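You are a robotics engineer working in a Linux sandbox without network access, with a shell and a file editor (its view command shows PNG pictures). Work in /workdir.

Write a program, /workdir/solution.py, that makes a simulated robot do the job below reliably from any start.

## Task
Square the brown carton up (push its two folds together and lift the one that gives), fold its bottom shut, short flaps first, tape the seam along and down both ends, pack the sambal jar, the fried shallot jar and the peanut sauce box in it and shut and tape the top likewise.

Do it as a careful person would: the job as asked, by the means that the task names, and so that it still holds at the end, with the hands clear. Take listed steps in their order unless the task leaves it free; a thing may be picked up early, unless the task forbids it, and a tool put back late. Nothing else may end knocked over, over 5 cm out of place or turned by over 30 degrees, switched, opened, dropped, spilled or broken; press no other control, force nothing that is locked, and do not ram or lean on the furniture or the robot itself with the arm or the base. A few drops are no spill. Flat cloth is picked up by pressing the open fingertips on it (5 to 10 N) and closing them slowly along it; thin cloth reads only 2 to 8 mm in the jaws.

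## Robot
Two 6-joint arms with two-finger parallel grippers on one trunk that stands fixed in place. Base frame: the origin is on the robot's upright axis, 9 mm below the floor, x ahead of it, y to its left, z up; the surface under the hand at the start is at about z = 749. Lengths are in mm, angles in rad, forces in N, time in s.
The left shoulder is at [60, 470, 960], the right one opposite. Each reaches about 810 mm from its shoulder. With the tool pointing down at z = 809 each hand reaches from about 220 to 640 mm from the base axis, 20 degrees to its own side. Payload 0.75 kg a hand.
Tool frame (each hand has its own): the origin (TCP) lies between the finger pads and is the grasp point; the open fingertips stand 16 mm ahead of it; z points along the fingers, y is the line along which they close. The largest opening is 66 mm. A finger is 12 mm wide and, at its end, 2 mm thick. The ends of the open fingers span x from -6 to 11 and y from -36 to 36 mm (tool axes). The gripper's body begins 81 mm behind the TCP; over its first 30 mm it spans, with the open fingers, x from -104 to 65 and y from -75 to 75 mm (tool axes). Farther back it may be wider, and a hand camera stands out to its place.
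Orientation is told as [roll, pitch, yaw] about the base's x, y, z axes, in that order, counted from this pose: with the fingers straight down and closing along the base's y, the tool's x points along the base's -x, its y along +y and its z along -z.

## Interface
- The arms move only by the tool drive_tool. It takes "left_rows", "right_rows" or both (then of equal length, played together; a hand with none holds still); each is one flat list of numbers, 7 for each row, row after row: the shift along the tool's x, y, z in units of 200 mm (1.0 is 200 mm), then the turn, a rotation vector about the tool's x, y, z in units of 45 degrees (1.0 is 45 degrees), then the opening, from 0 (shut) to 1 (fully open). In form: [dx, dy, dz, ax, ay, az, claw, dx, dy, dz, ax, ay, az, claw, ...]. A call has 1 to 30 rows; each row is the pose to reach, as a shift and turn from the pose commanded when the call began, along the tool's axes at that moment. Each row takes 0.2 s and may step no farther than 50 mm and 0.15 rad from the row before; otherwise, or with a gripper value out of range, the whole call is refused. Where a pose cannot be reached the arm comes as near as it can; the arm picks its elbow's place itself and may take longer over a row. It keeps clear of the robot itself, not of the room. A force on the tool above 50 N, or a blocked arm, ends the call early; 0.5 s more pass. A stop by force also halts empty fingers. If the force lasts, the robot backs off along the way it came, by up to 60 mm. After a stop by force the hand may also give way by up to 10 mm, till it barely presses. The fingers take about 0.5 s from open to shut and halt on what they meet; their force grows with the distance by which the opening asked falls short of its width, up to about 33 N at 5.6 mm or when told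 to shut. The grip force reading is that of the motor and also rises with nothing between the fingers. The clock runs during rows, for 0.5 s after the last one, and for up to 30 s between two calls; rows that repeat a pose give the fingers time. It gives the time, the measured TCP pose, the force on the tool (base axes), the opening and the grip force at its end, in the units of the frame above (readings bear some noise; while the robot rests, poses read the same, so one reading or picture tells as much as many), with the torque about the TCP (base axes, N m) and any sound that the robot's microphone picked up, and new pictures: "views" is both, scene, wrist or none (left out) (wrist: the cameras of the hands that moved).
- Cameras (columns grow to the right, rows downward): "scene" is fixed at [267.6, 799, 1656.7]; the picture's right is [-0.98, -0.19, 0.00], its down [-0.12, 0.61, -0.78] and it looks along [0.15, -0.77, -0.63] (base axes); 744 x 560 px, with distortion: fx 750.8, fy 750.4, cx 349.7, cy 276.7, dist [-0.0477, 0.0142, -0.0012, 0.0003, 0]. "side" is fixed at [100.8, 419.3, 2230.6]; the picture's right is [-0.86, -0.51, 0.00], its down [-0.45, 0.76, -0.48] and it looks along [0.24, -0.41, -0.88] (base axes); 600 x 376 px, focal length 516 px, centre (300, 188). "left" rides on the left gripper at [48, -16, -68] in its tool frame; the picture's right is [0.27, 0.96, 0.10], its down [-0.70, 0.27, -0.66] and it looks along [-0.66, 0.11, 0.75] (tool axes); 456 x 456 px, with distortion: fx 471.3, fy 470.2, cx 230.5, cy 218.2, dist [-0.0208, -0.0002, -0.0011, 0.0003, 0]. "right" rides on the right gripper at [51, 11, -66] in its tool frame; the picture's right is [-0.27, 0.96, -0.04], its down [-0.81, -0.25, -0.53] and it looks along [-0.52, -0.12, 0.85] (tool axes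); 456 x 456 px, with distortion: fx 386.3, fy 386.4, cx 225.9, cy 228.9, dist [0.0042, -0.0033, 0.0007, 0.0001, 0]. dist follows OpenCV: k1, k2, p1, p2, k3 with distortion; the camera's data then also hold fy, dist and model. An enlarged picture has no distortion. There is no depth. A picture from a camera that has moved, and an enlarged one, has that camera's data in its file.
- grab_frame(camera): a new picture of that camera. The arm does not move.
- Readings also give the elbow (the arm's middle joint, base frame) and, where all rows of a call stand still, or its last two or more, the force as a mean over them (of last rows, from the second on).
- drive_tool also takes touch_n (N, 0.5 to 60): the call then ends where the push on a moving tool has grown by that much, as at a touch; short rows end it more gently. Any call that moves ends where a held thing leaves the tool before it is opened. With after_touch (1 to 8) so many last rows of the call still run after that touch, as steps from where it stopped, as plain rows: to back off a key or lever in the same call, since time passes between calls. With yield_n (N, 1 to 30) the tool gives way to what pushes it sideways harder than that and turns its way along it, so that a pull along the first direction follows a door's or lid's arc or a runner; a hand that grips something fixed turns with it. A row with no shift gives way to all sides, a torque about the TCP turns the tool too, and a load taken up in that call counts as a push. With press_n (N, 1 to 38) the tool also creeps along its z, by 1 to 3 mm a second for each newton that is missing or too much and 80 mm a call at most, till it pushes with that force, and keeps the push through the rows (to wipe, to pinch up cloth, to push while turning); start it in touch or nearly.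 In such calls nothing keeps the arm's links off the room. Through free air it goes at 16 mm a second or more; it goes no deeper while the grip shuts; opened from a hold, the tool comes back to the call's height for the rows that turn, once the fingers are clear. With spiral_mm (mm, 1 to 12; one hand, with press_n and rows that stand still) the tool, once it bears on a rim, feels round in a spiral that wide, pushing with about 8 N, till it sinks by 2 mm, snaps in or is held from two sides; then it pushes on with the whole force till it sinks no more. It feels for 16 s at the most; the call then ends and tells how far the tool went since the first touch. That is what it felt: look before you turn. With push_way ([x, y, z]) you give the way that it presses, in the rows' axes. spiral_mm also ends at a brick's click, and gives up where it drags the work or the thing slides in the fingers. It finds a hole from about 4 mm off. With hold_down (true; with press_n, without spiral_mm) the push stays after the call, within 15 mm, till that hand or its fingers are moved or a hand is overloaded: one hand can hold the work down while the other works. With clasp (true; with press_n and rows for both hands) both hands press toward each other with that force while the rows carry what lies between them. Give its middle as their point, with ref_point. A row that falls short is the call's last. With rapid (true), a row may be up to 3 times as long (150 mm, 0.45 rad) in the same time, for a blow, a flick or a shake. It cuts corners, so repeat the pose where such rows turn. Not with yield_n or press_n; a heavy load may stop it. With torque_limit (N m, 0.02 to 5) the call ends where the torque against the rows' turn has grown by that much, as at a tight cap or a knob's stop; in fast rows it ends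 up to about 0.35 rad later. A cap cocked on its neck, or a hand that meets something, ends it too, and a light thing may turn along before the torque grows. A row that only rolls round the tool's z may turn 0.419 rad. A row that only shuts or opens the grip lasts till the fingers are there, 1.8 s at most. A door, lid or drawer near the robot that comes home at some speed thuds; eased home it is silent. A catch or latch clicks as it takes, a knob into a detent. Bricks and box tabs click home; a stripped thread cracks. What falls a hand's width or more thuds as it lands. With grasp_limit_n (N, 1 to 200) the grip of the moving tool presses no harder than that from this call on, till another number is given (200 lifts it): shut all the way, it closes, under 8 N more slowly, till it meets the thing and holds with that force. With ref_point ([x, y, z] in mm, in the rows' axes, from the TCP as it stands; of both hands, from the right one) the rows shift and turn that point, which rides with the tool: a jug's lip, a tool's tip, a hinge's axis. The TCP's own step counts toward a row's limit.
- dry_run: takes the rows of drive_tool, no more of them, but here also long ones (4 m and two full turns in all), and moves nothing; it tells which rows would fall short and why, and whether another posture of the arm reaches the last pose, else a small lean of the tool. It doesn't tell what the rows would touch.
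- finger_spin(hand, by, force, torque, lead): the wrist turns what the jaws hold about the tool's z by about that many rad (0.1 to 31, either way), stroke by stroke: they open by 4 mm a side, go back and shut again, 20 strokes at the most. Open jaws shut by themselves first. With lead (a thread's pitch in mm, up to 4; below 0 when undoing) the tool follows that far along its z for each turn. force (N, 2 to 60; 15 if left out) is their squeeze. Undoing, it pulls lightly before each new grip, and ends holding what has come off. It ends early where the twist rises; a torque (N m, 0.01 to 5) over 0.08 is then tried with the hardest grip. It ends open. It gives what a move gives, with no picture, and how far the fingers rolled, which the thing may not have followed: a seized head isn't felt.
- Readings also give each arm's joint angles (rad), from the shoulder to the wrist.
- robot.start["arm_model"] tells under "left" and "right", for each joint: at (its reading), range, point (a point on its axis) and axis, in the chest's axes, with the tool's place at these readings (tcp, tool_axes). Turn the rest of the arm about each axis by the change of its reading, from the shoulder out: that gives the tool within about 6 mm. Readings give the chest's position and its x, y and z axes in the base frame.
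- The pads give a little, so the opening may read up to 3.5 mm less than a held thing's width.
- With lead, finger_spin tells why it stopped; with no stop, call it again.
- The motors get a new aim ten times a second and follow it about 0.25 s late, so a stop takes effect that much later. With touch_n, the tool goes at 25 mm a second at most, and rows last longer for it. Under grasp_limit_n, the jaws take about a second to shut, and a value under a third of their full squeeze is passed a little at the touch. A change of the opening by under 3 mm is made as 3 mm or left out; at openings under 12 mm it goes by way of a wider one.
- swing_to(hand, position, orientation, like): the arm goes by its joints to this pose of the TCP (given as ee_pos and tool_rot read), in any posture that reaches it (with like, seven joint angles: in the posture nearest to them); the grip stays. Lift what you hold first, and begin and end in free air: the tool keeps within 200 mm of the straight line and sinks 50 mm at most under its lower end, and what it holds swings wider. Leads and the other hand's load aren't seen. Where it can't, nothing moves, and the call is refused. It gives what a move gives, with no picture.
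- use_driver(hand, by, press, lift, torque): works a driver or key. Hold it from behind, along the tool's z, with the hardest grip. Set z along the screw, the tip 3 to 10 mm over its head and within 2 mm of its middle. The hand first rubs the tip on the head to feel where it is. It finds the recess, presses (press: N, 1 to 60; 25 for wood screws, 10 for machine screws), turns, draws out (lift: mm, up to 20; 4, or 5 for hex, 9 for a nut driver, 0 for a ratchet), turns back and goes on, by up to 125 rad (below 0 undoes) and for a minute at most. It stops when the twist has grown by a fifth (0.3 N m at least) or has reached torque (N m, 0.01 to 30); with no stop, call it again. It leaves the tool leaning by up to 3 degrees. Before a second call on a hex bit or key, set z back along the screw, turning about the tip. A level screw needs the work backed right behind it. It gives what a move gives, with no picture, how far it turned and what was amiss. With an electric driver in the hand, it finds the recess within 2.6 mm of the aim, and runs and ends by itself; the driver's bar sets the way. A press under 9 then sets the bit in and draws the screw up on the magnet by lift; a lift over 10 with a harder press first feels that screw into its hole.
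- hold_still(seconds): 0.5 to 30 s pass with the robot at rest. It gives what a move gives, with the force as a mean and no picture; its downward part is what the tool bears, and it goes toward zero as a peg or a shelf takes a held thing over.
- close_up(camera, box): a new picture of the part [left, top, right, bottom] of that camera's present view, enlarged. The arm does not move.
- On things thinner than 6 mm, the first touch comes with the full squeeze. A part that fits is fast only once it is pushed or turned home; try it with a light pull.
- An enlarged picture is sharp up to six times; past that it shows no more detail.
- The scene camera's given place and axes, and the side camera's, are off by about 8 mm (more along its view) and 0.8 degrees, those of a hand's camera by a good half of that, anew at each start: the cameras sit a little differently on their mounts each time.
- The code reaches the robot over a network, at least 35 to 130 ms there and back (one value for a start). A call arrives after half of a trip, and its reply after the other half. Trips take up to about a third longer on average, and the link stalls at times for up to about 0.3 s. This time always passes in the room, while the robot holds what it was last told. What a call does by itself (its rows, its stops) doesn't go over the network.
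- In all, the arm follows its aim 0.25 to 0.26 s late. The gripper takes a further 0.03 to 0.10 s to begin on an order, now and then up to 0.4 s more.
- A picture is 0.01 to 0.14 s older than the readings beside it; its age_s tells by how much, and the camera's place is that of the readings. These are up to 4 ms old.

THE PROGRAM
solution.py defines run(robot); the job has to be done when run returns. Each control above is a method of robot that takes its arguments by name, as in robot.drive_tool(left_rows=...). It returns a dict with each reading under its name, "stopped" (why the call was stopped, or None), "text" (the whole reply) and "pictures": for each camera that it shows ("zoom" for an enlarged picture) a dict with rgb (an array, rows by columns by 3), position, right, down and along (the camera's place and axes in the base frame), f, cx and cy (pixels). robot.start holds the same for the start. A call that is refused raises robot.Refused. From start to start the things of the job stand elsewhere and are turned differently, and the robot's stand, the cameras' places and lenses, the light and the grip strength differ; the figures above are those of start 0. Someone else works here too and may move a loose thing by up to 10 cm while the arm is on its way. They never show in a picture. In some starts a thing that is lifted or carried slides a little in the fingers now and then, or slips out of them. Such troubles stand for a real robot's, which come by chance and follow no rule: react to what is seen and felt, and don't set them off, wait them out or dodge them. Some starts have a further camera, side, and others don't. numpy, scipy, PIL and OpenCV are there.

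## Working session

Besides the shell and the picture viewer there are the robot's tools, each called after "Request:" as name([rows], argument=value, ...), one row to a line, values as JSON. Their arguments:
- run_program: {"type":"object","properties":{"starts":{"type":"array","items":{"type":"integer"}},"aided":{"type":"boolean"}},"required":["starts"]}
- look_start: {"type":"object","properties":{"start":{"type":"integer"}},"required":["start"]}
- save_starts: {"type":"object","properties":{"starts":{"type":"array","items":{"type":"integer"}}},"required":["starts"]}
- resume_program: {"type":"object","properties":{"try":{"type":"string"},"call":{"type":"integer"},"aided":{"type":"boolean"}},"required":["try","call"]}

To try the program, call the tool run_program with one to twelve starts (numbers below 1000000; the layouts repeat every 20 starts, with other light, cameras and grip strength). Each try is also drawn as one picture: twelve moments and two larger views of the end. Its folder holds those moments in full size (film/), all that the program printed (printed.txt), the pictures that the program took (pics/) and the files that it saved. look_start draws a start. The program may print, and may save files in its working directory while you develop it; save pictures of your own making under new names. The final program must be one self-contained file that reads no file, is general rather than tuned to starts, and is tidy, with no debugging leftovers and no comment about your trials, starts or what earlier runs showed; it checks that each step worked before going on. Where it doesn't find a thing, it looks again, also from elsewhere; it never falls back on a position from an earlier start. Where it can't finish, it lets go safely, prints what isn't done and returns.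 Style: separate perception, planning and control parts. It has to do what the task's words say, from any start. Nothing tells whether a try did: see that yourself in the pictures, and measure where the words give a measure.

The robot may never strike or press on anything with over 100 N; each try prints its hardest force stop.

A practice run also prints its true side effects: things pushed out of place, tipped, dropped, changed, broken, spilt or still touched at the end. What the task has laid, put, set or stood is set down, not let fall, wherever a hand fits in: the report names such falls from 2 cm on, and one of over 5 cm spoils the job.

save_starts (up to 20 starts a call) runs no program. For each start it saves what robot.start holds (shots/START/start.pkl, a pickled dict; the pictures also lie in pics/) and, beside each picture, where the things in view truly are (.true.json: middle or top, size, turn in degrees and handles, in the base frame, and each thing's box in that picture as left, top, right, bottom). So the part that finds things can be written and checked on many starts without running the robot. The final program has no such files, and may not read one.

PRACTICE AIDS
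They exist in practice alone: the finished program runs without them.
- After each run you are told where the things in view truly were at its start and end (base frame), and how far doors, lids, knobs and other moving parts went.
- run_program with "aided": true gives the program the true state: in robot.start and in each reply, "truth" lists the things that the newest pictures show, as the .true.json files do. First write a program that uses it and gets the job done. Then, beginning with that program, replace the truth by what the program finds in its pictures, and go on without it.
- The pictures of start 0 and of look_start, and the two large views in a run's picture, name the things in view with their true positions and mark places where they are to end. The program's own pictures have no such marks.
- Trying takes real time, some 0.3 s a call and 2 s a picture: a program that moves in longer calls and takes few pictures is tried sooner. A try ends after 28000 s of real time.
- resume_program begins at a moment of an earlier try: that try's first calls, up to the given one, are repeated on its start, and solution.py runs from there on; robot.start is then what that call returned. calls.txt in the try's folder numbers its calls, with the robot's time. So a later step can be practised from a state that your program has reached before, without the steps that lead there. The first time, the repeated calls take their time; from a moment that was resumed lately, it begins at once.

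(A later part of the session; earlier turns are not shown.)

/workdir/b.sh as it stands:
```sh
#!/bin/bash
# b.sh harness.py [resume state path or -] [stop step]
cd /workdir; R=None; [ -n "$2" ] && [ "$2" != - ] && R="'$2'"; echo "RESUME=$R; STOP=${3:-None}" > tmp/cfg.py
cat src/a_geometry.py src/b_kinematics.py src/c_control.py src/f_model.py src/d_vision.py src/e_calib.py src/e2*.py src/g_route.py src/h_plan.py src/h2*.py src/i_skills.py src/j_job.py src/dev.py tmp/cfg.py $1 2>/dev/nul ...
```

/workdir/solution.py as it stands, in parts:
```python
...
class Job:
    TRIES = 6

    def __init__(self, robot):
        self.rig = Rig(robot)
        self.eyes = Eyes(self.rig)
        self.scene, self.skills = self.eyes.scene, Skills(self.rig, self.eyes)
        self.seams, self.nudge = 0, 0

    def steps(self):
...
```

View /workdir/tmp/v.png

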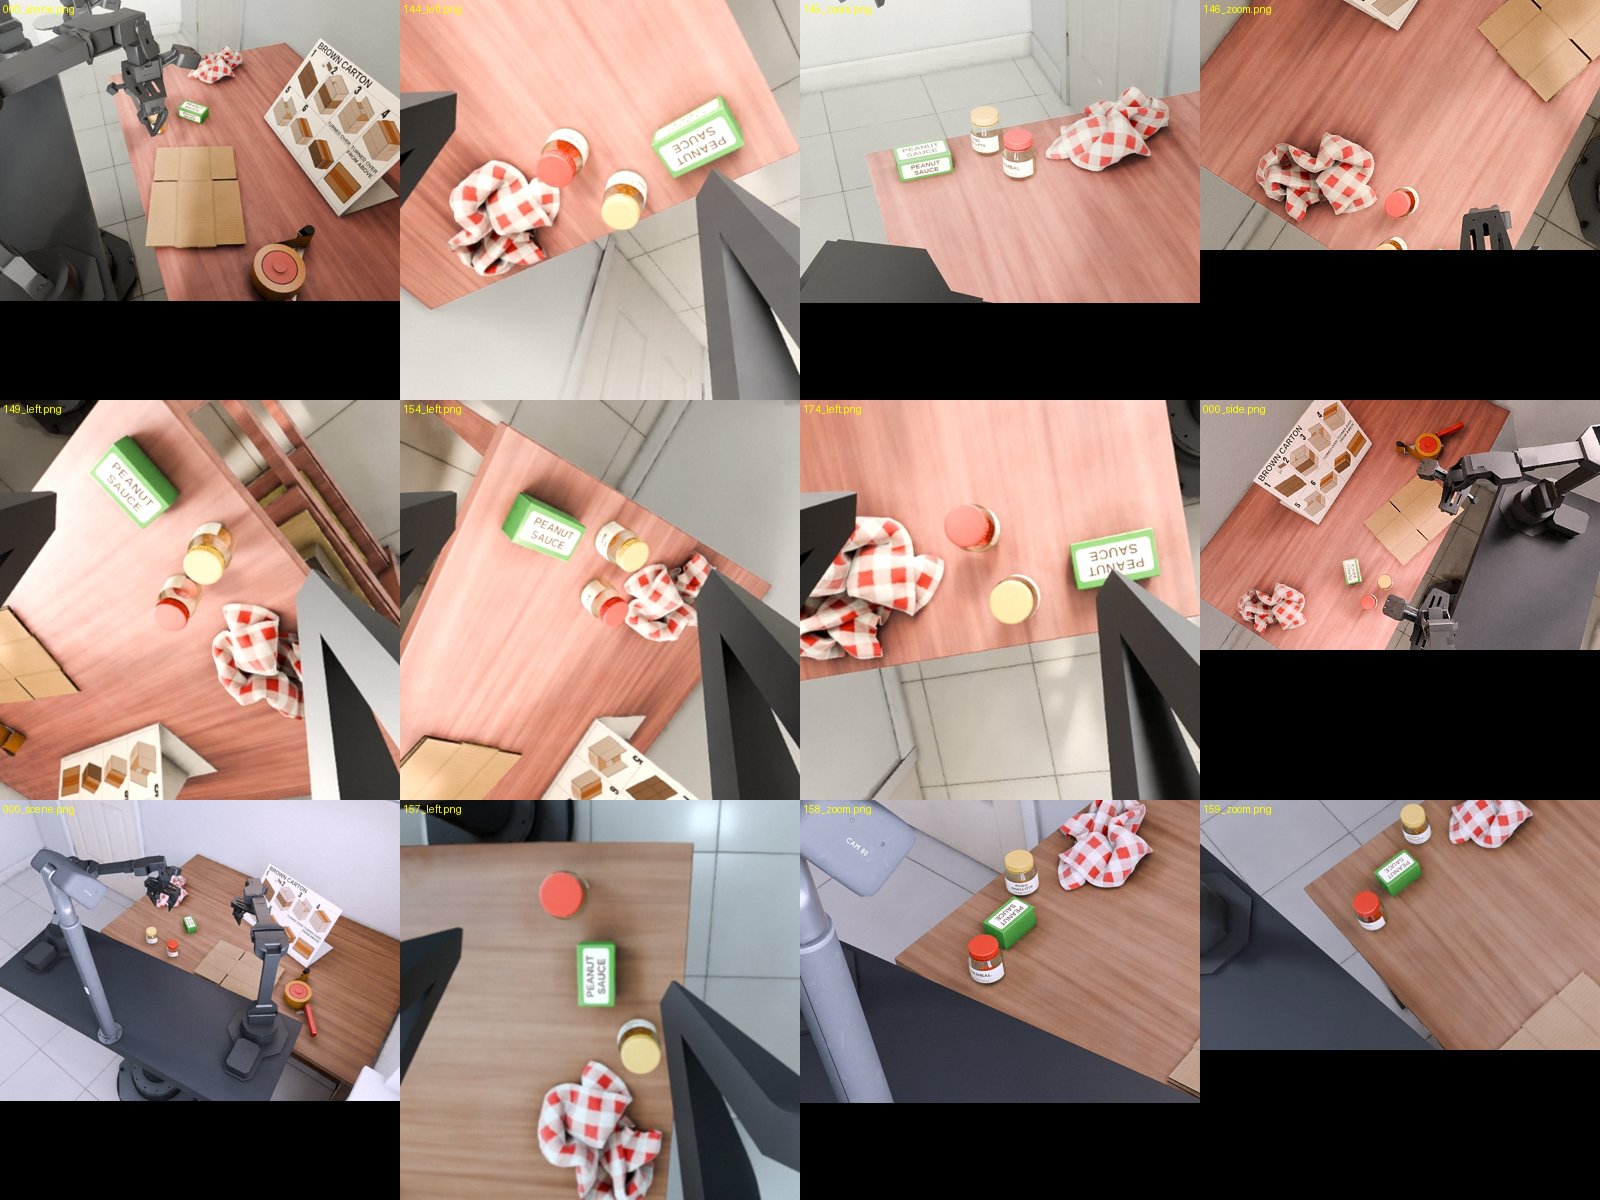

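```bash
cd /workdir && ./b.sh exp/real.py && sed -i 's/TRIES = 6/TRIES = 4/' solution.py && cat lq.sh ls.sh t.sh g.sh
```

```text
#!/bin/bash
# lq.sh n [width]: troubles and tape lines of the last n runs
for R in $(ls /workdir/runs | tail -$1); do echo "== $R $(grep -oE 'rips [0-9]+ snaps [0-9]+' /workdir/runs/$R/log.txt | tr '\n' ' ') $(tail -1 /workdir/runs/$R/log.txt | cut -c1-24)"; grep -E "^ +@|^Trying|FAILED|!!" /workdir/runs/$R/log.txt | grep -v "heard: snap'" | cut -c1-${2:-200}; done
#!/bin/bash
# ls.sh n [width]: logs of the last n runs
for R in $(ls /workdir/runs | tail -$1); do echo "== $R"; grep -v "heard: snap'" /workdir/runs/$R/log.txt | cut -c1-${2:-260}; done
#!/bin/bash
# t.sh from to [width] [run]: trace lines of the last run
R=${4:-$(ls /workdir/runs | tail -1)}
awk -v a=$1 -v b=$2 'match($0,/^\[[0-9]+\]/){n=substr($0,2,RLENGTH-2)+0; if(n>=a&&n<=b)print}' /workdir/runs/$R/trace.txt | cut -c1-${3:-170}
#!/bin/bash
# g.sh from to [run]: gun trace
./t.sh $1 $2 250 $3 | grep '|r' | sed -E 's/ t[0-9]+ s-?[0-9]//; s/(run_ta|tape_s):2//; s/C\(([0-9]+,-?[0-9]+),[0-9]+\) y/C\1,/; s/f\(90,90,90,90\)//; s/ F[0-9]+//; s/\|r //; s/ o[0-9]+//; s/p\(0,0,0\) //; s/rigid/R/; s/true/T/' | cut -c1-130
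```

Request:
run_program(starts=[100,101,102,103,105,106,108,110,112,113,114,117], aided=true)

```text
start 100: the program ran to its end; ended at 388 s after 166 calls; force stops 0; side effects: none; picture: runs/075_start100/film.png
truly, at the start (base frame, mm): sambal jar middle [459.0, 84.0, 785.0], turned -77.0 degrees; brown carton inside top [431.0, -209.0, 822.0], turned -113.0 degrees; fried shallot jar middle [437.0, -5.0, 785.0], turned -99.0 degrees; peanut sauce box middle [567.0, 11.0, 768.0], turned -53.0 degrees; brown carton back bottom flap middle [338.0, -321.0, 759.0], turned to 0.0 degrees (shut 90.0, open 0.0); brown carton right bottom flap middle [330.0, -351.0, 753.0], turned to -0.0 degrees (shut 90.0, open 0.0); brown carton back wall middle [415.0, -354.0, 759.0], turned to 178.0 degrees (shut 90.0, open 0.0); brown carton right wall middle [403.0, -382.0, 753.0], turned to 2.0 degrees (shut 90.0, open 0.0); brown carton front bottom flap middle [393.0, -193.0, 750.0], turned to 0.0 degrees (shut 90.0, open 0.0); brown carton left bottom flap middle [408.0, -166.0, 757.0], turned to 0.0 degrees (shut 90.0, open 0.0); brown carton back top flap middle [492.0, -387.0, 759.0], turned to 0.0 degrees (shut 90.0, open 0.0); brown carton left wall middle [482.0, -198.0, 757.0], turned to 2.0 degrees (shut 90.0, open 0.0); brown carton right top flap middle [477.0, -413.0, 753.0], turned to -0.0 degrees (shut 90.0, open 0.0); brown carton front top flap middle [547.0, -258.0, 750.0], turned to 0.0 degrees (shut 90.0, open 0.0); brown carton left top flap middle [555.0, -229.0, 757.0], turned to 0.0 degrees (shut 90.0, open 0.0); red tape gun middle [495.0, -620.0, 778.0], turned 52.0 degrees
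truly, at the end (base frame, mm): brown carton middle [470.0, -225.0, 750.0], turned -113.0 degrees; sambal jar middle [585.0, 216.0, 785.0], turned -58.0 degrees; brown carton inside top [431.0, -209.0, 822.0], turned -113.0 degrees; fried shallot jar middle [561.0, 312.0, 785.0], turned -65.0 degrees; peanut sauce box middle [439.0, 302.0, 768.0], turned -5.0 degrees; red tape gun middle [495.0, -620.0, 778.0], turned 52.0 degrees; brown carton right wall middle [403.0, -382.0, 753.0], turned to 2.0 degrees (shut 90.0, open 0.0); brown carton right top flap middle [477.0, -413.0, 753.0], turned to -0.0 degrees (shut 90.0, open 0.0); brown carton back wall middle [415.0, -354.0, 759.0], turned to 178.0 degrees (shut 90.0, open 0.0); brown carton back top flap middle [492.0, -387.0, 759.0], turned to 0.0 degrees (shut 90.0, open 0.0); brown carton right bottom flap middle [330.0, -351.0, 753.0], turned to -0.0 degrees (shut 90.0, open 0.0); brown carton back bottom flap middle [338.0, -321.0, 759.0], turned to 0.0 degrees (shut 90.0, open 0.0); brown carton front top flap middle [547.0, -258.0, 750.0], turned to 0.0 degrees (shut 90.0, open 0.0); brown carton front bottom flap middle [393.0, -193.0, 750.0], turned to 0.0 degrees (shut 90.0, open 0.0); brown carton left wall middle [482.0, -198.0, 757.0], turned to 2.0 degrees (shut 90.0, open 0.0); brown carton left top flap middle [555.0, -229.0, 757.0], turned to 0.0 degrees (shut 90.0, open 0.0)
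truly, parts that move: brown carton back bottom flap turns from 90 (shut) to 0 (open) degrees: 0 at the start, 0 to 0 on the way, 0 at the end; brown carton right bottom flap turns from 90 (shut) to 0 (open) degrees: -0 at the start, -0 to -0 on the way, -0 at the end; brown carton back wall turns from 90 (shut) to 0 (open) degrees: 178 at the start, 178 to 178 on the way, 178 at the end; brown carton right wall turns from 90 (shut) to 0 (open) degrees: 2 at the start, 2 to 2 on the way, 2 at the end; brown carton front bottom flap turns from 90 (shut) to 0 (open) degrees: 0 at the start, 0 to 0 on the way, 0 at the end; brown carton left bottom flap turns from 90 (shut) to 0 (open) degrees: 0 at the start, 0 to 0 on the way, 0 at the end; brown carton back top flap turns from 90 (shut) to 0 (open) degrees: 0 at the start, 0 to 0 on the way, 0 at the end; brown carton left wall turns from 90 (shut) to 0 (open) degrees: 2 at the start, 2 to 2 on the way, 2 at the end

start 101: the program ran to its end; ended at 393 s after 179 calls; force stops 0; side effects: none; picture: runs/075_start101/film.png
truly, at the start (base frame, mm): sambal jar middle [399.0, 157.0, 767.0], turned -88.0 degrees; brown carton inside top [390.0, -147.0, 804.0], turned -104.0 degrees; fried shallot jar middle [419.0, 230.0, 767.0], turned -68.0 degrees; peanut sauce box middle [544.0, 101.0, 750.0], turned 100.0 degrees; brown carton back wall middle [398.0, -293.0, 741.0], turned to 178.0 degrees (shut 90.0, open 0.0); brown carton back top flap middle [480.0, -313.0, 741.0], turned to 0.0 degrees (shut 90.0, open 0.0); brown carton right wall middle [391.0, -322.0, 735.0], turned to 2.0 degrees (shut 90.0, open 0.0); brown carton right top flap middle [469.0, -341.0, 735.0], turned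 to -0.0 degrees (shut 90.0, open 0.0); brown carton front top flap middle [513.0, -177.0, 732.0], turned to 0.0 degrees (shut 90.0, open 0.0); brown carton left wall middle [438.0, -128.0, 738.0], turned to 2.0 degrees (shut 90.0, open 0.0); brown carton back bottom flap middle [317.0, -273.0, 741.0], turned to 0.0 degrees (shut 90.0, open 0.0); brown carton left top flap middle [516.0, -146.0, 738.0], turned to 0.0 degrees (shut 90.0, open 0.0); brown carton right bottom flap middle [314.0, -304.0, 735.0], turned to -0.0 degrees (shut 90.0, open 0.0); brown carton front bottom flap middle [350.0, -137.0, 732.0], turned to 0.0 degrees (shut 90.0, open 0.0); brown carton left bottom flap middle [361.0, -109.0, 738.0], turned to 0.0 degrees (shut 90.0, open 0.0); red tape gun middle [535.0, -551.0, 759.0], turned 60.0 degrees
truly, at the end (base frame, mm): brown carton middle [431.0, -157.0, 732.0], turned -104.0 degrees; sambal jar middle [597.0, 216.0, 767.0], turned -70.0 degrees; brown carton inside top [390.0, -147.0, 804.0], turned -104.0 degrees; fried shallot jar middle [319.0, 299.0, 767.0], turned -39.0 degrees; peanut sauce box middle [505.0, 279.0, 750.0], turned -175.0 degrees; brown carton right wall middle [391.0, -322.0, 735.0], turned to 2.0 degrees (shut 90.0, open 0.0); brown carton right bottom flap middle [314.0, -304.0, 735.0], turned to -0.0 degrees (shut 90.0, open 0.0); brown carton back wall middle [398.0, -293.0, 741.0], turned to 178.0 degrees (shut 90.0, open 0.0); brown carton right top flap middle [469.0, -341.0, 735.0], turned to -0.0 degrees (shut 90.0, open 0.0); brown carton back bottom flap middle [317.0, -273.0, 741.0], turned to 0.0 degrees (shut 90.0, open 0.0); brown carton back top flap middle [480.0, -313.0, 741.0], turned to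 0.0 degrees (shut 90.0, open 0.0); red tape gun middle [535.0, -551.0, 759.0], turned 60.0 degrees; brown carton front bottom flap middle [350.0, -137.0, 732.0], turned to 0.0 degrees (shut 90.0, open 0.0); brown carton front top flap middle [513.0, -177.0, 732.0], turned to 0.0 degrees (shut 90.0, open 0.0); brown carton left wall middle [438.0, -128.0, 738.0], turned to 2.0 degrees (shut 90.0, open 0.0); brown carton left bottom flap middle [361.0, -109.0, 738.0], turned to 0.0 degrees (shut 90.0, open 0.0)
truly, parts that move: brown carton back wall turns from 90 (shut) to 0 (open) degrees: 178 at the start, 178 to 178 on the way, 178 at the end; brown carton back top flap turns from 90 (shut) to 0 (open) degrees: 0 at the start, 0 to 0 on the way, 0 at the end; brown carton right wall turns from 90 (shut) to 0 (open) degrees: 2 at the start, 2 to 2 on the way, 2 at the end; brown carton right top flap turns from 90 (shut) to 0 (open) degrees: -0 at the start, -0 to -0 on the way, -0 at the end; brown carton front top flap turns from 90 (shut) to 0 (open) degrees: 0 at the start, 0 to 0 on the way, 0 at the end; brown carton left wall turns from 90 (shut) to 0 (open) degrees: 2 at the start, 2 to 2 on the way, 2 at the end; brown carton back bottom flap turns from 90 (shut) to 0 (open) degrees: 0 at the start, 0 to 0 on the way, 0 at the end; brown carton left top flap turns from 90 (shut) to 0 (open) degrees: 0 at the start, 0 to 0 on the way, 0 at the end

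start 102: the program ran to its end; ended at 901 s after 393 calls; force stops 0; side effects: carton back bottom is still touched; picture: runs/075_start102/film.png
truly, at the start (base frame, mm): sambal jar middle [372.0, 133.0, 772.0], turned -78.0 degrees; brown carton inside top [309.0, -178.0, 809.0], turned -85.0 degrees; fried shallot jar middle [344.0, 40.0, 772.0], turned -111.0 degrees; peanut sauce box middle [462.0, 79.0, 755.0], turned 114.0 degrees; brown carton back wall middle [362.0, -314.0, 746.0], turned to 178.0 degrees (shut 90.0, open 0.0); brown carton back bottom flap middle [278.0, -321.0, 746.0], turned to 0.0 degrees (shut 90.0, open 0.0); brown carton left wall middle [348.0, -145.0, 744.0], turned to 2.0 degrees (shut 90.0, open 0.0); brown carton front bottom flap middle [267.0, -182.0, 737.0], turned to 0.0 degrees (shut 90.0, open 0.0); brown carton left bottom flap middle [268.0, -151.0, 744.0], turned to 0.0 degrees (shut 90.0, open 0.0); brown carton right wall middle [364.0, -345.0, 740.0], turned to 2.0 degrees (shut 90.0, open 0.0); brown carton back top flap middle [445.0, -308.0, 746.0], turned to 0.0 degrees (shut 90.0, open 0.0); brown carton right bottom flap middle [284.0, -351.0, 740.0], turned to -0.0 degrees (shut 90.0, open 0.0); brown carton front top flap middle [434.0, -168.0, 737.0], turned to 0.0 degrees (shut 90.0, open 0.0); brown carton left top flap middle [428.0, -139.0, 744.0], turned to 0.0 degrees (shut 90.0, open 0.0); brown carton right top flap middle [444.0, -338.0, 740.0], turned to -0.0 degrees (shut 90.0, open 0.0); red tape gun middle [331.0, -580.0, 765.0], turned 25.0 degrees
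truly, at the end (base frame, mm): brown carton middle [525.0, 71.0, 1046.0], turned -177.0 degrees; sambal jar middle [320.0, 381.0, 772.0], turned -49.0 degrees; brown carton inside top [451.0, 77.0, 1083.0], turned -177.0 degrees; fried shallot jar middle [291.0, 286.0, 772.0], turned -96.0 degrees; peanut sauce box middle [445.0, 299.0, 755.0], turned 173.0 degrees; brown carton left bottom flap middle [479.0, 80.0, 1143.0], turned to 89.6 degrees (shut 90.0, open 0.0); brown carton back bottom flap middle [419.0, 67.0, 1098.0], turned to 89.7 degrees (shut 90.0, open 0.0); brown carton back wall middle [410.0, 7.0, 1104.0], turned to 90.1 degrees (shut 90.0, open 0.0); brown carton left wall middle [512.0, 41.0, 1167.0], turned to 89.9 degrees (shut 90.0, open 0.0); brown carton front bottom flap middle [477.0, 98.0, 1069.0], turned to 89.7 degrees (shut 90.0, open 0.0); brown carton left top flap middle [545.0, -30.0, 1153.0], turned to 0.0 degrees (shut 90.0, open 0.0); brown carton back top flap middle [444.0, -68.0, 1090.0], turned to -0.1 degrees (shut 90.0, open 0.0); brown carton front top flap middle [559.0, -4.0, 1032.0], turned to -0.1 degrees (shut 90.0, open 0.0); brown carton right top flap middle [455.0, -35.0, 970.0], turned to -0.0 degrees (shut 90.0, open 0.0)
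truly, parts that move: brown carton back wall turns from 90 (shut) to 0 (open) degrees: 178 at the start, 45 to 178 on the way, 90.1 at the end; brown carton back bottom flap turns from 90 (shut) to 0 (open) degrees: 0 at the start, 0 to 90.4 on the way, 89.7 at the end; brown carton left wall turns from 90 (shut) to 0 (open) degrees: 2 at the start, 2 to 135 on the way, 89.9 at the end; brown carton front bottom flap turns from 90 (shut) to 0 (open) degrees: 0 at the start, 0 to 90.4 on the way, 89.7 at the end; brown carton left bottom flap turns from 90 (shut) to 0 (open) degrees: 0 at the start, 0 to 99.1 on the way, 89.6 at the end; brown carton right wall turns from 90 (shut) to 0 (open) degrees: 2 at the start, 2 to 135 on the way, 89.9 at the end; brown carton back top flap turns from 90 (shut) to 0 (open) degrees: 0 at the start, -4 to 1.8 on the way, -0.1 at the end; brown carton right bottom flap turns from 90 (shut) to 0 (open) degrees: -0 at the start, -0 to 99.2 on the way, 89.7 at the end

start 103: the program ran to its end; ended at 322 s after 164 calls; force stops 0; side effects: none; picture: runs/075_start103/film.png
truly, at the start (base frame, mm): brown carton middle [388.0, 18.0, 748.0], turned -61.0 degrees; sambal jar middle [327.0, 201.0, 783.0], turned -98.0 degrees; brown carton inside top [351.0, -2.0, 819.0], turned -61.0 degrees; fried shallot jar middle [276.0, 249.0, 783.0], turned -99.0 degrees; peanut sauce box middle [472.0, 241.0, 766.0], turned 111.0 degrees; brown carton back bottom flap middle [382.0, -145.0, 757.0], turned to 0.0 degrees (shut 90.0, open 0.0); brown carton front bottom flap middle [314.0, -23.0, 748.0], turned to 0.0 degrees (shut 90.0, open 0.0); brown carton left bottom flap middle [303.0, 6.0, 754.0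], turned to 0.0 degrees (shut 90.0, open 0.0); brown carton back wall middle [455.0, -105.0, 757.0], turned to 178.0 degrees (shut 90.0, open 0.0); brown carton left wall middle [373.0, 44.0, 754.0], turned to 2.0 degrees (shut 90.0, open 0.0); brown carton back top flap middle [529.0, -64.0, 757.0], turned to 0.0 degrees (shut 90.0, open 0.0); brown carton front top flap middle [461.0, 58.0, 748.0], turned to 0.0 degrees (shut 90.0, open 0.0); brown carton left top flap middle [443.0, 83.0, 754.0], turned to 0.0 degrees (shut 90.0, open 0.0); red tape gun middle [492.0, -331.0, 775.0], turned 65.0 degrees; checked tea towel middle [552.0, 524.0, 769.0], its own corners [[517.0, 593.0, 747.0], [633.0, 598.0, 747.0], [559.0, 464.0, 747.0], [419.0, 485.0, 747.0]], 21% lying open; carton leaflet middle [752.0, -10.0, 879.0], turned -82.0 degrees
truly, at the end (base frame, mm): brown carton middle [388.0, 18.0, 748.0], turned -61.0 degrees; sambal jar middle [329.0, 428.0, 783.0], turned 104.0 degrees; brown carton inside top [351.0, -2.0, 819.0], turned -61.0 degrees; fried shallot jar middle [276.0, 249.0, 783.0], turned -99.0 degrees; peanut sauce box middle [472.0, 241.0, 766.0], turned 111.0 degrees; red tape gun middle [492.0, -331.0, 775.0], turned 65.0 degrees; brown carton right bottom flap middle [400.0, -170.0, 750.0], turned to -0.0 degrees (shut 90.0, open 0.0); brown carton back bottom flap middle [382.0, -145.0, 757.0], turned to 0.0 degrees (shut 90.0, open 0.0)
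truly, parts that move: brown carton back bottom flap turns from 90 (shut) to 0 (open) degrees: 0 at the start, 0 to 0 on the way, 0 at the end; brown carton front bottom flap turns from 90 (shut) to 0 (open) degrees: 0 at the start, 0 to 0 on the way, 0 at the end; brown carton left bottom flap turns from 90 (shut) to 0 (open) degrees: 0 at the start, 0 to 0 on the way, 0 at the end; brown carton back wall turns from 90 (shut) to 0 (open) degrees: 178 at the start, 178 to 178 on the way, 178 at the end; brown carton left wall turns from 90 (shut) to 0 (open) degrees: 2 at the start, 2 to 2 on the way, 2 at the end; brown carton back top flap turns from 90 (shut) to 0 (open) degrees: 0 at the start, 0 to 0 on the way, 0 at the end; brown carton front top flap turns from 90 (shut) to 0 (open) degrees: 0 at the start, 0 to 0 on the way, 0 at the end; brown carton left top flap turns from 90 (shut) to 0 (open) degrees: 0 at the start, 0 to 0 on the way, 0 at the end

start 105: the program ran to its end; ended at 548 s after 232 calls; force stops 0; side effects: none; picture: runs/075_start105/film.png
truly, at the start (base frame, mm): brown carton middle [361.0, -191.0, 734.0], turned -95.0 degrees; sambal jar middle [304.0, 53.0, 767.0], turned -99.0 degrees; brown carton inside top [319.0, -188.0, 806.0], turned -95.0 degrees; fried shallot jar middle [327.0, 185.0, 767.0], turned -88.0 degrees; peanut sauce box middle [487.0, 69.0, 753.0], turned 48.0 degrees; brown carton back wall middle [349.0, -331.0, 743.0], turned to 178.0 degrees (shut 90.0, open 0.0); brown carton back top flap middle [433.0, -338.0, 743.0], turned to 0.0 degrees (shut 90.0, open 0.0); brown carton left wall middle [364.0, -161.0, 740.0], turned to 2.0 degrees (shut 90.0, open 0.0); brown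 carton back bottom flap middle [266.0, -324.0, 743.0], turned to 0.0 degrees (shut 90.0, open 0.0); brown carton front top flap middle [445.0, -198.0, 734.0], turned to 0.0 degrees (shut 90.0, open 0.0); brown carton left top flap middle [443.0, -168.0, 740.0], turned to 0.0 degrees (shut 90.0, open 0.0); brown carton front bottom flap middle [278.0, -184.0, 734.0], turned to 0.0 degrees (shut 90.0, open 0.0); brown carton left bottom flap middle [284.0, -155.0, 740.0], turned to 0.0 degrees (shut 90.0, open 0.0); red tape gun middle [316.0, -561.0, 761.0], turned 31.0 degrees; carton leaflet middle [686.0, -357.0, 865.0], turned -112.0 degrees
truly, at the end (base frame, mm): brown carton middle [432.0, -42.0, 734.0], turned -91.0 degrees; sambal jar middle [502.0, 358.0, 767.0], turned -54.0 degrees; fried shallot jar middle [299.0, 287.0, 767.0], turned -78.0 degrees; peanut sauce box middle [406.0, 312.0, 753.0], turned -7.0 degrees; brown carton right bottom flap middle [349.0, -139.0, 806.0], turned to -0.0 degrees (shut 90.0, open 0.0); brown carton right wall middle [429.0, -141.0, 806.0], turned to 92.1 degrees (shut 90.0, open 0.0); brown carton back bottom flap middle [348.0, -34.0, 877.0], turned to 0.0 degrees (shut 90.0, open 0.0); brown carton back wall middle [432.0, -36.0, 877.0], turned to 87.9 degrees (shut 90.0, open 0.0); brown carton right top flap middle [509.0, -143.0, 806.0], turned to -0.0 degrees (shut 90.0, open 0.0); brown carton back top flap middle [515.0, -39.0, 877.0], turned to 0.0 degrees (shut 90.0, open 0.0); brown carton front bottom flap middle [348.0, -40.0, 734.0], turned to 0.0 degrees (shut 90.0, open 0.0); brown carton left bottom flap middle [354.0, 65.0, 806.0], turned to 0.0 degrees (shut 90.0, open 0.0); carton leaflet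 middle [686.0, -357.0, 865.0], turned -112.0 degrees; brown carton left wall middle [434.0, 63.0, 806.0], turned to 92.1 degrees (shut 90.0, open 0.0); brown carton front top flap middle [515.0, -44.0, 734.0], turned to 0.1 degrees (shut 90.0, open 0.0); red tape gun middle [316.0, -561.0, 761.0], turned 31.0 degrees
truly, parts that move: brown carton back wall turns from 90 (shut) to 0 (open) degrees: 178 at the start, 45 to 178 on the way, 87.9 at the end; brown carton back top flap turns from 90 (shut) to 0 (open) degrees: 0 at the start, 0 to 0 on the way, 0 at the end; brown carton left wall turns from 90 (shut) to 0 (open) degrees: 2 at the start, 2 to 135 on the way, 92.1 at the end; brown carton back bottom flap turns from 90 (shut) to 0 (open) degrees: 0 at the start, 0 to 0 on the way, 0 at the end; brown carton front top flap turns from 90 (shut) to 0 (open) degrees: 0 at the start, 0 to 0.1 on the way, 0.1 at the end; brown carton left top flap turns from 90 (shut) to 0 (open) degrees: 0 at the start, 0 to 0 on the way, 0 at the end; brown carton front bottom flap turns from 90 (shut) to 0 (open) degrees: 0 at the start, 0 to 0 on the way, 0 at the end; brown carton left bottom flap turns from 90 (shut) to 0 (open) degrees: 0 at the start, 0 to 0 on the way, 0 at the end

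start 106: the program ran to its end; ended at 1635 s after 857 calls; force stops 0; side effects: none; picture: runs/075_start106/film.png
truly, at the start (base frame, mm): brown carton middle [421.0, -303.0, 733.0], turned -120.0 degrees; sambal jar middle [389.0, 61.0, 768.0], turned -95.0 degrees; brown carton inside top [384.0, -282.0, 805.0], turned -120.0 degrees; fried shallot jar middle [373.0, -49.0, 768.0], turned -75.0 degrees; peanut sauce box middle [512.0, -50.0, 751.0], turned 99.0 degrees; brown carton left bottom flap middle [366.0, -237.0, 739.0], turned to 0.0 degrees (shut 90.0, open 0.0); brown carton left wall middle [436.0, -277.0, 739.0], turned to 2.0 degrees (shut 90.0, open 0.0); brown carton back wall middle [350.0, -424.0, 742.0], turned to 178.0 degrees (shut 90.0, open 0.0); brown carton front bottom flap middle [348.0, -261.0, 733.0], turned to 0.0 degrees (shut 90.0, open 0.0); brown carton left top flap middle [505.0, -317.0, 739.0], turned to 0.0 degrees (shut 90.0, open 0.0); brown carton front top flap middle [493.0, -345.0, 733.0], turned to 0.0 degrees (shut 90.0, open 0.0); brown carton back bottom flap middle [278.0, -382.0, 742.0], turned to 0.0 degrees (shut 90.0, open 0.0); brown carton back top flap middle [423.0, -466.0, 742.0], turned to 0.0 degrees (shut 90.0, open 0.0); carton leaflet middle [737.0, -420.0, 864.0], turned -116.0 degrees
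truly, at the end (base frame, mm): brown carton middle [488.0, 14.0, 781.0], turned -88.0 degrees; sambal jar middle [405.0, -62.0, 775.0], turned -165.0 degrees; brown carton inside top [416.0, 12.0, 739.0], turned -88.0 degrees; fried shallot jar middle [401.0, 78.0, 775.0], turned 77.0 degrees; peanut sauce box middle [409.0, 10.0, 754.0], turned 3.0 degrees; red tape gun middle [346.0, -708.0, 760.0], turned -47.0 degrees
truly, parts that move: brown carton left bottom flap turns from 90 (shut) to 0 (open) degrees: 0 at the start, 0 to 99 on the way, 89.7 at the end; brown carton left wall turns from 90 (shut) to 0 (open) degrees: 2 at the start, 2 to 135 on the way, 89.9 at the end; brown carton back wall turns from 90 (shut) to 0 (open) degrees: 178 at the start, 45 to 178 on the way, 90.1 at the end; brown carton front bottom flap turns from 90 (shut) to 0 (open) degrees: 0 at the start, 0 to 90.4 on the way, 90 at the end; brown carton left top flap turns from 90 (shut) to 0 (open) degrees: 0 at the start, 0 to 99.3 on the way, 89.9 at the end; brown carton front top flap turns from 90 (shut) to 0 (open) degrees: 0 at the start, -1.2 to 90.3 on the way, 90.2 at the end; brown carton back bottom flap turns from 90 (shut) to 0 (open) degrees: 0 at the start, 0 to 90.3 on the way, 90 at the end; brown carton back top flap turns from 90 (shut) to 0 (open) degrees: 0 at the start, -103.7 to 90.4 on the way, 90.2 at the end

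start 108: the program ran to its end; ended at 1676 s after 938 calls; force stops 0; side effects: none; picture: runs/075_start108/film.png
truly, at the start (base frame, mm): brown carton middle [393.0, -310.0, 750.0], turned -87.0 degrees; sambal jar middle [392.0, -70.0, 784.0], turned -83.0 degrees; brown carton inside top [351.0, -312.0, 821.0], turned -87.0 degrees; fried shallot jar middle [473.0, 34.0, 784.0], turned -104.0 degrees; peanut sauce box middle [548.0, -51.0, 768.0], turned -120.0 degrees; brown carton back bottom flap middle [316.0, -454.0, 759.0], turned to 0.0 degrees (shut 90.0, open 0.0); brown carton back wall middle [400.0, -450.0, 759.0], turned to 178.0 degrees (shut 90.0, open 0.0); brown carton front bottom flap middle [309.0, -314.0, 750.0], turned to 0.0 degrees (shut 90.0, open 0.0); brown carton left bottom flap middle [312.0, -284.0, 756.0], turned to 0.0 degrees (shut 90.0, open 0.0); brown carton left wall middle [391.0, -280.0, 756.0], turned to 2.0 degrees (shut 90.0, open 0.0); brown carton back top flap middle [483.0, -446.0, 759.0], turned to 0.0 degrees (shut 90.0, open 0.0); brown carton front top flap middle [477.0, -306.0, 750.0], turned to 0.0 degrees (shut 90.0, open 0.0); brown carton left top flap middle [471.0, -276.0, 756.0], turned to 0.0 degrees (shut 90.0, open 0.0); red tape gun middle [438.0, -643.0, 777.0], turned 12.0 degrees
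truly, at the end (base frame, mm): brown carton middle [484.0, -40.0, 798.0], turned -65.0 degrees; sambal jar middle [432.0, -142.0, 792.0], turned -90.0 degrees; brown carton left top flap middle [391.0, -10.0, 842.0], turned to 89.9 degrees (shut 90.0, open 0.0); brown carton left wall middle [376.0, 23.0, 798.0], turned to 90.0 degrees (shut 90.0, open 0.0); brown carton front top flap middle [452.0, -55.0, 846.0], turned to 90.3 degrees (shut 90.0, open 0.0); brown carton back top flap middle [386.0, -85.0, 846.0], turned to 90.2 degrees (shut 90.0, open 0.0); brown carton back wall middle [354.0, -100.0, 798.0], turned to 90.0 degrees (shut 90.0, open 0.0); brown carton right top flap middle [447.0, -130.0, 842.0], turned to 89.9 degrees (shut 90.0, open 0.0); red tape gun middle [465.0, -641.0, 777.0], turned 11.0 degrees; brown carton right wall middle [461.0, -163.0, 798.0], turned to 90.0 degrees (shut 90.0, open 0.0)
truly, parts that move: brown carton back bottom flap turns from 90 (shut) to 0 (open) degrees: 0 at the start, 0 to 90.3 on the way, 90 at the end; brown carton back wall turns from 90 (shut) to 0 (open) degrees: 178 at the start, 45 to 178 on the way, 90 at the end; brown carton front bottom flap turns from 90 (shut) to 0 (open) degrees: 0 at the start, 0 to 90.4 on the way, 90 at the end; brown carton left bottom flap turns from 90 (shut) to 0 (open) degrees: 0 at the start, 0 to 99 on the way, 89.7 at the end; brown carton left wall turns from 90 (shut) to 0 (open) degrees: 2 at the start, 2 to 135 on the way, 90 at the end; brown carton back top flap turns from 90 (shut) to 0 (open) degrees: 0 at the start, -105.1 to 90.4 on the way, 90.2 at the end; brown carton front top flap turns from 90 (shut) to 0 (open) degrees: 0 at the start, -0.7 to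 90.3 on the way, 90.3 at the end; brown carton left top flap turns from 90 (shut) to 0 (open) degrees: 0 at the start, 0 to 99 on the way, 89.9 at the end

start 110: the program ran to its end; ended at 1362 s after 673 calls; force stops 0; side effects: none; picture: runs/075_start110/film.png
truly, at the start (base frame, mm): brown carton middle [448.0, -195.0, 740.0], turned -82.0 degrees; sambal jar middle [406.0, -7.0, 775.0], turned -87.0 degrees; brown carton inside top [407.0, -200.0, 812.0], turned -82.0 degrees; fried shallot jar middle [386.0, 179.0, 775.0], turned -113.0 degrees; peanut sauce box middle [515.0, 17.0, 757.0], turned 171.0 degrees; brown carton left bottom flap middle [365.0, -176.0, 746.0], turned to 0.0 degrees (shut 90.0, open 0.0); brown carton front bottom flap middle [365.0, -206.0, 740.0], turned to 0.0 degrees (shut 90.0, open 0.0); brown carton left wall middle [444.0, -165.0, 746.0], turned to 2.0 degrees (shut 90.0, open 0.0); brown carton back bottom flap middle [384.0, -345.0, 749.0], turned to 0.0 degrees (shut 90.0, open 0.0); brown carton back wall middle [467.0, -333.0, 749.0], turned to 178.0 degrees (shut 90.0, open 0.0); brown carton left top flap middle [524.0, -154.0, 746.0], turned to 0.0 degrees (shut 90.0, open 0.0); brown carton front top flap middle [531.0, -183.0, 740.0], turned to 0.0 degrees (shut 90.0, open 0.0); brown carton back top flap middle [550.0, -322.0, 749.0], turned to 0.0 degrees (shut 90.0, open 0.0)
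truly, at the end (base frame, mm): brown carton middle [478.0, -29.0, 788.0], turned -64.0 degrees; sambal jar middle [429.0, -133.0, 783.0], turned -125.0 degrees; brown carton inside top [414.0, -60.0, 746.0], turned -64.0 degrees; fried shallot jar middle [370.0, -9.0, 782.0], turned 47.0 degrees; peanut sauce box middle [404.0, -68.0, 760.0], turned 26.0 degrees; red tape gun middle [471.0, -600.0, 767.0], turned 6.0 degrees
truly, parts that move: brown carton left bottom flap turns from 90 (shut) to 0 (open) degrees: 0 at the start, 0 to 98.8 on the way, 89.7 at the end; brown carton front bottom flap turns from 90 (shut) to 0 (open) degrees: 0 at the start, 0 to 90.4 on the way, 90 at the end; brown carton left wall turns from 90 (shut) to 0 (open) degrees: 2 at the start, 2 to 135 on the way, 89.9 at the end; brown carton back bottom flap turns from 90 (shut) to 0 (open) degrees: 0 at the start, 0 to 90.3 on the way, 90 at the end; brown carton back wall turns from 90 (shut) to 0 (open) degrees: 178 at the start, 45 to 178 on the way, 90.2 at the end; brown carton left top flap turns from 90 (shut) to 0 (open) degrees: 0 at the start, 0 to 98.5 on the way, 89.9 at the end; brown carton front top flap turns from 90 (shut) to 0 (open) degrees: 0 at the start, -2.3 to 90.3 on the way, 90.3 at the end; brown carton back top flap turns from 90 (shut) to 0 (open) degrees: 0 at the start, -103.9 to 90.4 on the way, 90.2 at the end

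start 112: the program ran to its end; ended at 1597 s after 820 calls; force stops 0; side effects: none; picture: runs/075_start112/film.png
truly, at the start (base frame, mm): brown carton middle [336.0, -326.0, 740.0], turned -97.0 degrees; sambal jar middle [313.0, -93.0, 774.0], turned -83.0 degrees; brown carton inside top [294.0, -321.0, 812.0], turned -97.0 degrees; fried shallot jar middle [337.0, 57.0, 774.0], turned -127.0 degrees; peanut sauce box middle [454.0, -33.0, 759.0], turned -122.0 degrees; brown carton left wall middle [339.0, -296.0, 746.0], turned to 2.0 degrees (shut 90.0, open 0.0); brown carton left bottom flap middle [260.0, -287.0, 746.0], turned to 0.0 degrees (shut 90.0, open 0.0); brown carton front bottom flap middle [253.0, -316.0, 740.0], turned to 0.0 degrees (shut 90.0, open 0.0); brown carton left top flap middle [419.0, -305.0, 746.0], turned to 0.0 degrees (shut 90.0, open 0.0); brown carton back wall middle [320.0, -465.0, 749.0], turned to 178.0 degrees (shut 90.0, open 0.0); brown carton back bottom flap middle [237.0, -455.0, 749.0], turned to 0.0 degrees (shut 90.0, open 0.0); brown carton front top flap middle [419.0, -336.0, 740.0], turned to 0.0 degrees (shut 90.0, open 0.0); brown carton right wall middle [316.0, -495.0, 742.0], turned to 2.0 degrees (shut 90.0, open 0.0); brown carton right bottom flap middle [237.0, -486.0, 742.0], turned to -0.0 degrees (shut 90.0, open 0.0); brown carton back top flap middle [403.0, -475.0, 749.0], turned to 0.0 degrees (shut 90.0, open 0.0); brown carton right top flap middle [396.0, -504.0, 742.0], turned to -0.0 degrees (shut 90.0, open 0.0)
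truly, at the end (base frame, mm): brown carton middle [492.0, 15.0, 788.0], turned -88.0 degrees; sambal jar middle [407.0, -60.0, 782.0], turned 28.0 degrees; brown carton inside top [420.0, 13.0, 746.0], turned -88.0 degrees; fried shallot jar middle [402.0, 80.0, 782.0], turned 26.0 degrees; peanut sauce box middle [406.0, 13.0, 762.0], turned -179.0 degrees; red tape gun middle [309.0, -752.0, 767.0], turned 33.0 degrees
truly, parts that move: brown carton left wall turns from 90 (shut) to 0 (open) degrees: 2 at the start, 2 to 135 on the way, 89.9 at the end; brown carton left bottom flap turns from 90 (shut) to 0 (open) degrees: 0 at the start, 0 to 99.1 on the way, 89.7 at the end; brown carton front bottom flap turns from 90 (shut) to 0 (open) degrees: 0 at the start, 0 to 90.3 on the way, 90 at the end; brown carton left top flap turns from 90 (shut) to 0 (open) degrees: 0 at the start, 0 to 98.9 on the way, 89.9 at the end; brown carton back wall turns from 90 (shut) to 0 (open) degrees: 178 at the start, 45 to 178 on the way, 90.1 at the end; brown carton back bottom flap turns from 90 (shut) to 0 (open) degrees: 0 at the start, 0 to 90.3 on the way, 90 at the end; brown carton front top flap turns from 90 (shut) to 0 (open) degrees: 0 at the start, -3 to 90.3 on the way, 90.2 at the end; brown carton right wall turns from 90 (shut) to 0 (open) degrees: 2 at the start, 2 to 135 on the way, 89.9 at the end

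start 113: the program ran to its end; ended at 1405 s after 743 calls; force stops 0; side effects: none; picture: runs/075_start113/film.png
truly, at the start (base frame, mm): brown carton middle [448.0, -126.0, 748.0], turned -114.0 degrees; sambal jar middle [492.0, 226.0, 784.0], turned -111.0 degrees; brown carton inside top [409.0, -108.0, 819.0], turned -114.0 degrees; fried shallot jar middle [443.0, 150.0, 784.0], turned -112.0 degrees; peanut sauce box middle [613.0, 175.0, 767.0], turned -124.0 degrees; brown carton left bottom flap middle [387.0, -65.0, 754.0], turned to 0.0 degrees (shut 90.0, open 0.0); brown carton front bottom flap middle [371.0, -91.0, 748.0], turned to 0.0 degrees (shut 90.0, open 0.0); brown carton back bottom flap middle [313.0, -218.0, 756.0], turned to 0.0 degrees (shut 90.0, open 0.0); brown carton left wall middle [460.0, -98.0, 754.0], turned to 2.0 degrees (shut 90.0, open 0.0); brown carton back wall middle [390.0, -253.0, 756.0], turned to 178.0 degrees (shut 90.0, open 0.0); brown carton left top flap middle [533.0, -131.0, 754.0], turned to 0.0 degrees (shut 90.0, open 0.0); brown carton front top flap middle [524.0, -160.0, 748.0], turned to 0.0 degrees (shut 90.0, open 0.0); brown carton back top flap middle [466.0, -288.0, 756.0], turned to 0.0 degrees (shut 90.0, open 0.0); red tape gun middle [440.0, -474.0, 775.0], turned 24.0 degrees
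truly, at the end (base frame, mm): brown carton middle [497.0, 14.0, 796.0], turned -88.0 degrees; sambal jar middle [410.0, -56.0, 791.0], turned -169.0 degrees; brown carton inside top [425.0, 12.0, 754.0], turned -88.0 degrees; fried shallot jar middle [409.0, 72.0, 791.0], turned 21.0 degrees; peanut sauce box middle [419.0, 6.0, 775.0], turned -178.0 degrees; red tape gun middle [440.0, -475.0, 775.0], turned 23.0 degrees
truly, parts that move: brown carton left bottom flap turns from 90 (shut) to 0 (open) degrees: 0 at the start, 0 to 99.1 on the way, 89.7 at the end; brown carton front bottom flap turns from 90 (shut) to 0 (open) degrees: 0 at the start, 0 to 90.3 on the way, 90 at the end; brown carton back bottom flap turns from 90 (shut) to 0 (open) degrees: 0 at the start, 0 to 90.3 on the way, 90 at the end; brown carton left wall turns from 90 (shut) to 0 (open) degrees: 2 at the start, 2 to 135 on the way, 89.8 at the end; brown carton back wall turns from 90 (shut) to 0 (open) degrees: 178 at the start, 45 to 178 on the way, 90.2 at the end; brown carton left top flap turns from 90 (shut) to 0 (open) degrees: 0 at the start, -0.5 to 97.7 on the way, 89.9 at the end; brown carton front top flap turns from 90 (shut) to 0 (open) degrees: 0 at the start, -3.6 to 90.3 on the way, 90.2 at the end; brown carton back top flap turns from 90 (shut) to 0 (open) degrees: 0 at the start, -104.9 to 90.4 on the way, 90.2 at the end

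start 114: the program ran to its end; ended at 1492 s after 801 calls; force stops 0; side effects: none; picture: runs/075_start114/film.png
truly, at the start (base frame, mm): brown carton middle [390.0, -155.0, 745.0], turned 3.0 degrees; sambal jar middle [391.0, 184.0, 779.0], turned -125.0 degrees; brown carton inside top [393.0, -198.0, 816.0], turned 3.0 degrees; fried shallot jar middle [335.0, 94.0, 779.0], turned -96.0 degrees; peanut sauce box middle [435.0, 120.0, 764.0], turned -151.0 degrees; brown carton left wall middle [360.0, -157.0, 751.0], turned to 2.0 degrees (shut 90.0, open 0.0); brown carton left top flap middle [356.0, -77.0, 751.0], turned to 0.0 degrees (shut 90.0, open 0.0); brown carton left bottom flap middle [365.0, -237.0, 751.0], turned to 0.0 degrees (shut 90.0, open 0.0); brown carton front top flap middle [386.0, -72.0, 745.0], turned to 0.0 degrees (shut 90.0, open 0.0); brown carton front bottom flap middle [395.0, -239.0, 745.0], turned to 0.0 degrees (shut 90.0, open 0.0); brown carton back wall middle [530.0, -148.0, 753.0], turned to 178.0 degrees (shut 90.0, open 0.0); brown carton back top flap middle [525.0, -64.0, 753.0], turned to 0.0 degrees (shut 90.0, open 0.0); brown carton back bottom flap middle [535.0, -231.0, 753.0], turned to 0.0 degrees (shut 90.0, open 0.0); brown carton right top flap middle [556.0, -66.0, 747.0], turned to -0.0 degrees (shut 90.0, open 0.0)
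truly, at the end (base frame, mm): brown carton middle [492.0, 14.0, 793.0], turned -88.0 degrees; sambal jar middle [405.0, -59.0, 786.0], turned 127.0 degrees; brown carton inside top [421.0, 12.0, 751.0], turned -88.0 degrees; fried shallot jar middle [403.0, 77.0, 786.0], turned 50.0 degrees; peanut sauce box middle [408.0, 10.0, 767.0], turned 3.0 degrees; red tape gun middle [367.0, -543.0, 772.0], turned 52.0 degrees
truly, parts that move: brown carton left wall turns from 90 (shut) to 0 (open) degrees: 2 at the start, 2 to 135 on the way, 89.8 at the end; brown carton left top flap turns from 90 (shut) to 0 (open) degrees: 0 at the start, -0.3 to 98.5 on the way, 89.9 at the end; brown carton left bottom flap turns from 90 (shut) to 0 (open) degrees: 0 at the start, 0 to 99 on the way, 89.7 at the end; brown carton front top flap turns from 90 (shut) to 0 (open) degrees: 0 at the start, -1.7 to 90.3 on the way, 90.2 at the end; brown carton front bottom flap turns from 90 (shut) to 0 (open) degrees: 0 at the start, 0 to 90.3 on the way, 90 at the end; brown carton back wall turns from 90 (shut) to 0 (open) degrees: 178 at the start, 45 to 178 on the way, 90.2 at the end; brown carton back top flap turns from 90 (shut) to 0 (open) degrees: 0 at the start, -105.7 to 90.4 on the way, 90.2 at the end; brown carton back bottom flap turns from 90 (shut) to 0 (open) degrees: 0 at the start, 0 to 90.3 on the way, 90 at the end

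start 117: the program ran to its end; ended at 1438 s after 759 calls; force stops 0; side effects: none; picture: runs/075_start117/film.png
truly, at the start (base frame, mm): brown carton middle [378.0, -187.0, 740.0], turned -95.0 degrees; sambal jar middle [343.0, 73.0, 775.0], turned -76.0 degrees; brown carton inside top [336.0, -183.0, 811.0], turned -95.0 degrees; fried shallot jar middle [319.0, -8.0, 775.0], turned -98.0 degrees; peanut sauce box middle [469.0, 96.0, 759.0], turned -124.0 degrees; brown carton back wall middle [365.0, -327.0, 748.0], turned to 178.0 degrees (shut 90.0, open 0.0); brown carton back top flap middle [449.0, -334.0, 748.0], turned to 0.0 degrees (shut 90.0, open 0.0); brown carton right wall middle [363.0, -357.0, 742.0], turned to 2.0 degrees (shut 90.0, open 0.0); brown carton right top flap middle [442.0, -364.0, 742.0], turned to -0.0 degrees (shut 90.0, open 0.0); brown carton back bottom flap middle [282.0, -319.0, 748.0], turned to 0.0 degrees (shut 90.0, open 0.0); brown carton right bottom flap middle [283.0, -349.0, 742.0], turned to -0.0 degrees (shut 90.0, open 0.0); brown carton front top flap middle [462.0, -195.0, 740.0], turned to 0.0 degrees (shut 90.0, open 0.0); brown carton left wall middle [381.0, -157.0, 746.0], turned to 2.0 degrees (shut 90.0, open 0.0); brown carton left bottom flap middle [301.0, -150.0, 746.0], turned to 0.0 degrees (shut 90.0, open 0.0); brown carton left top flap middle [461.0, -165.0, 746.0], turned to 0.0 degrees (shut 90.0, open 0.0); brown carton front bottom flap middle [295.0, -180.0, 740.0], turned to 0.0 degrees (shut 90.0, open 0.0)
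truly, at the end (base frame, mm): brown carton middle [481.0, -21.0, 788.0], turned -64.0 degrees; sambal jar middle [434.0, -125.0, 782.0], turned -145.0 degrees; brown carton inside top [417.0, -53.0, 746.0], turned -64.0 degrees; fried shallot jar middle [372.0, 2.0, 782.0], turned 76.0 degrees; peanut sauce box middle [405.0, -60.0, 762.0], turned -155.0 degrees; red tape gun middle [406.0, -605.0, 767.0], turned 5.0 degrees
truly, parts that move: brown carton back wall turns from 90 (shut) to 0 (open) degrees: 178 at the start, 45 to 178 on the way, 90.3 at the end; brown carton back top flap turns from 90 (shut) to 0 (open) degrees: 0 at the start, -101.1 to 90.4 on the way, 90.2 at the end; brown carton right wall turns from 90 (shut) to 0 (open) degrees: 2 at the start, 2 to 135 on the way, 89.7 at the end; brown carton right top flap turns from 90 (shut) to 0 (open) degrees: -0 at the start, -0 to 99.4 on the way, 89.9 at the end; brown carton back bottom flap turns from 90 (shut) to 0 (open) degrees: 0 at the start, 0 to 90.3 on the way, 90 at the end; brown carton right bottom flap turns from 90 (shut) to 0 (open) degrees: -0 at the start, -0 to 98.5 on the way, 89.7 at the end; brown carton front top flap turns from 90 (shut) to 0 (open) degrees: 0 at the start, -1 to 90.3 on the way, 90.3 at the end; brown carton left wall turns from 90 (shut) to 0 (open) degrees: 2 at the start, 2 to 135 on the way, 89.7 at the end
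```

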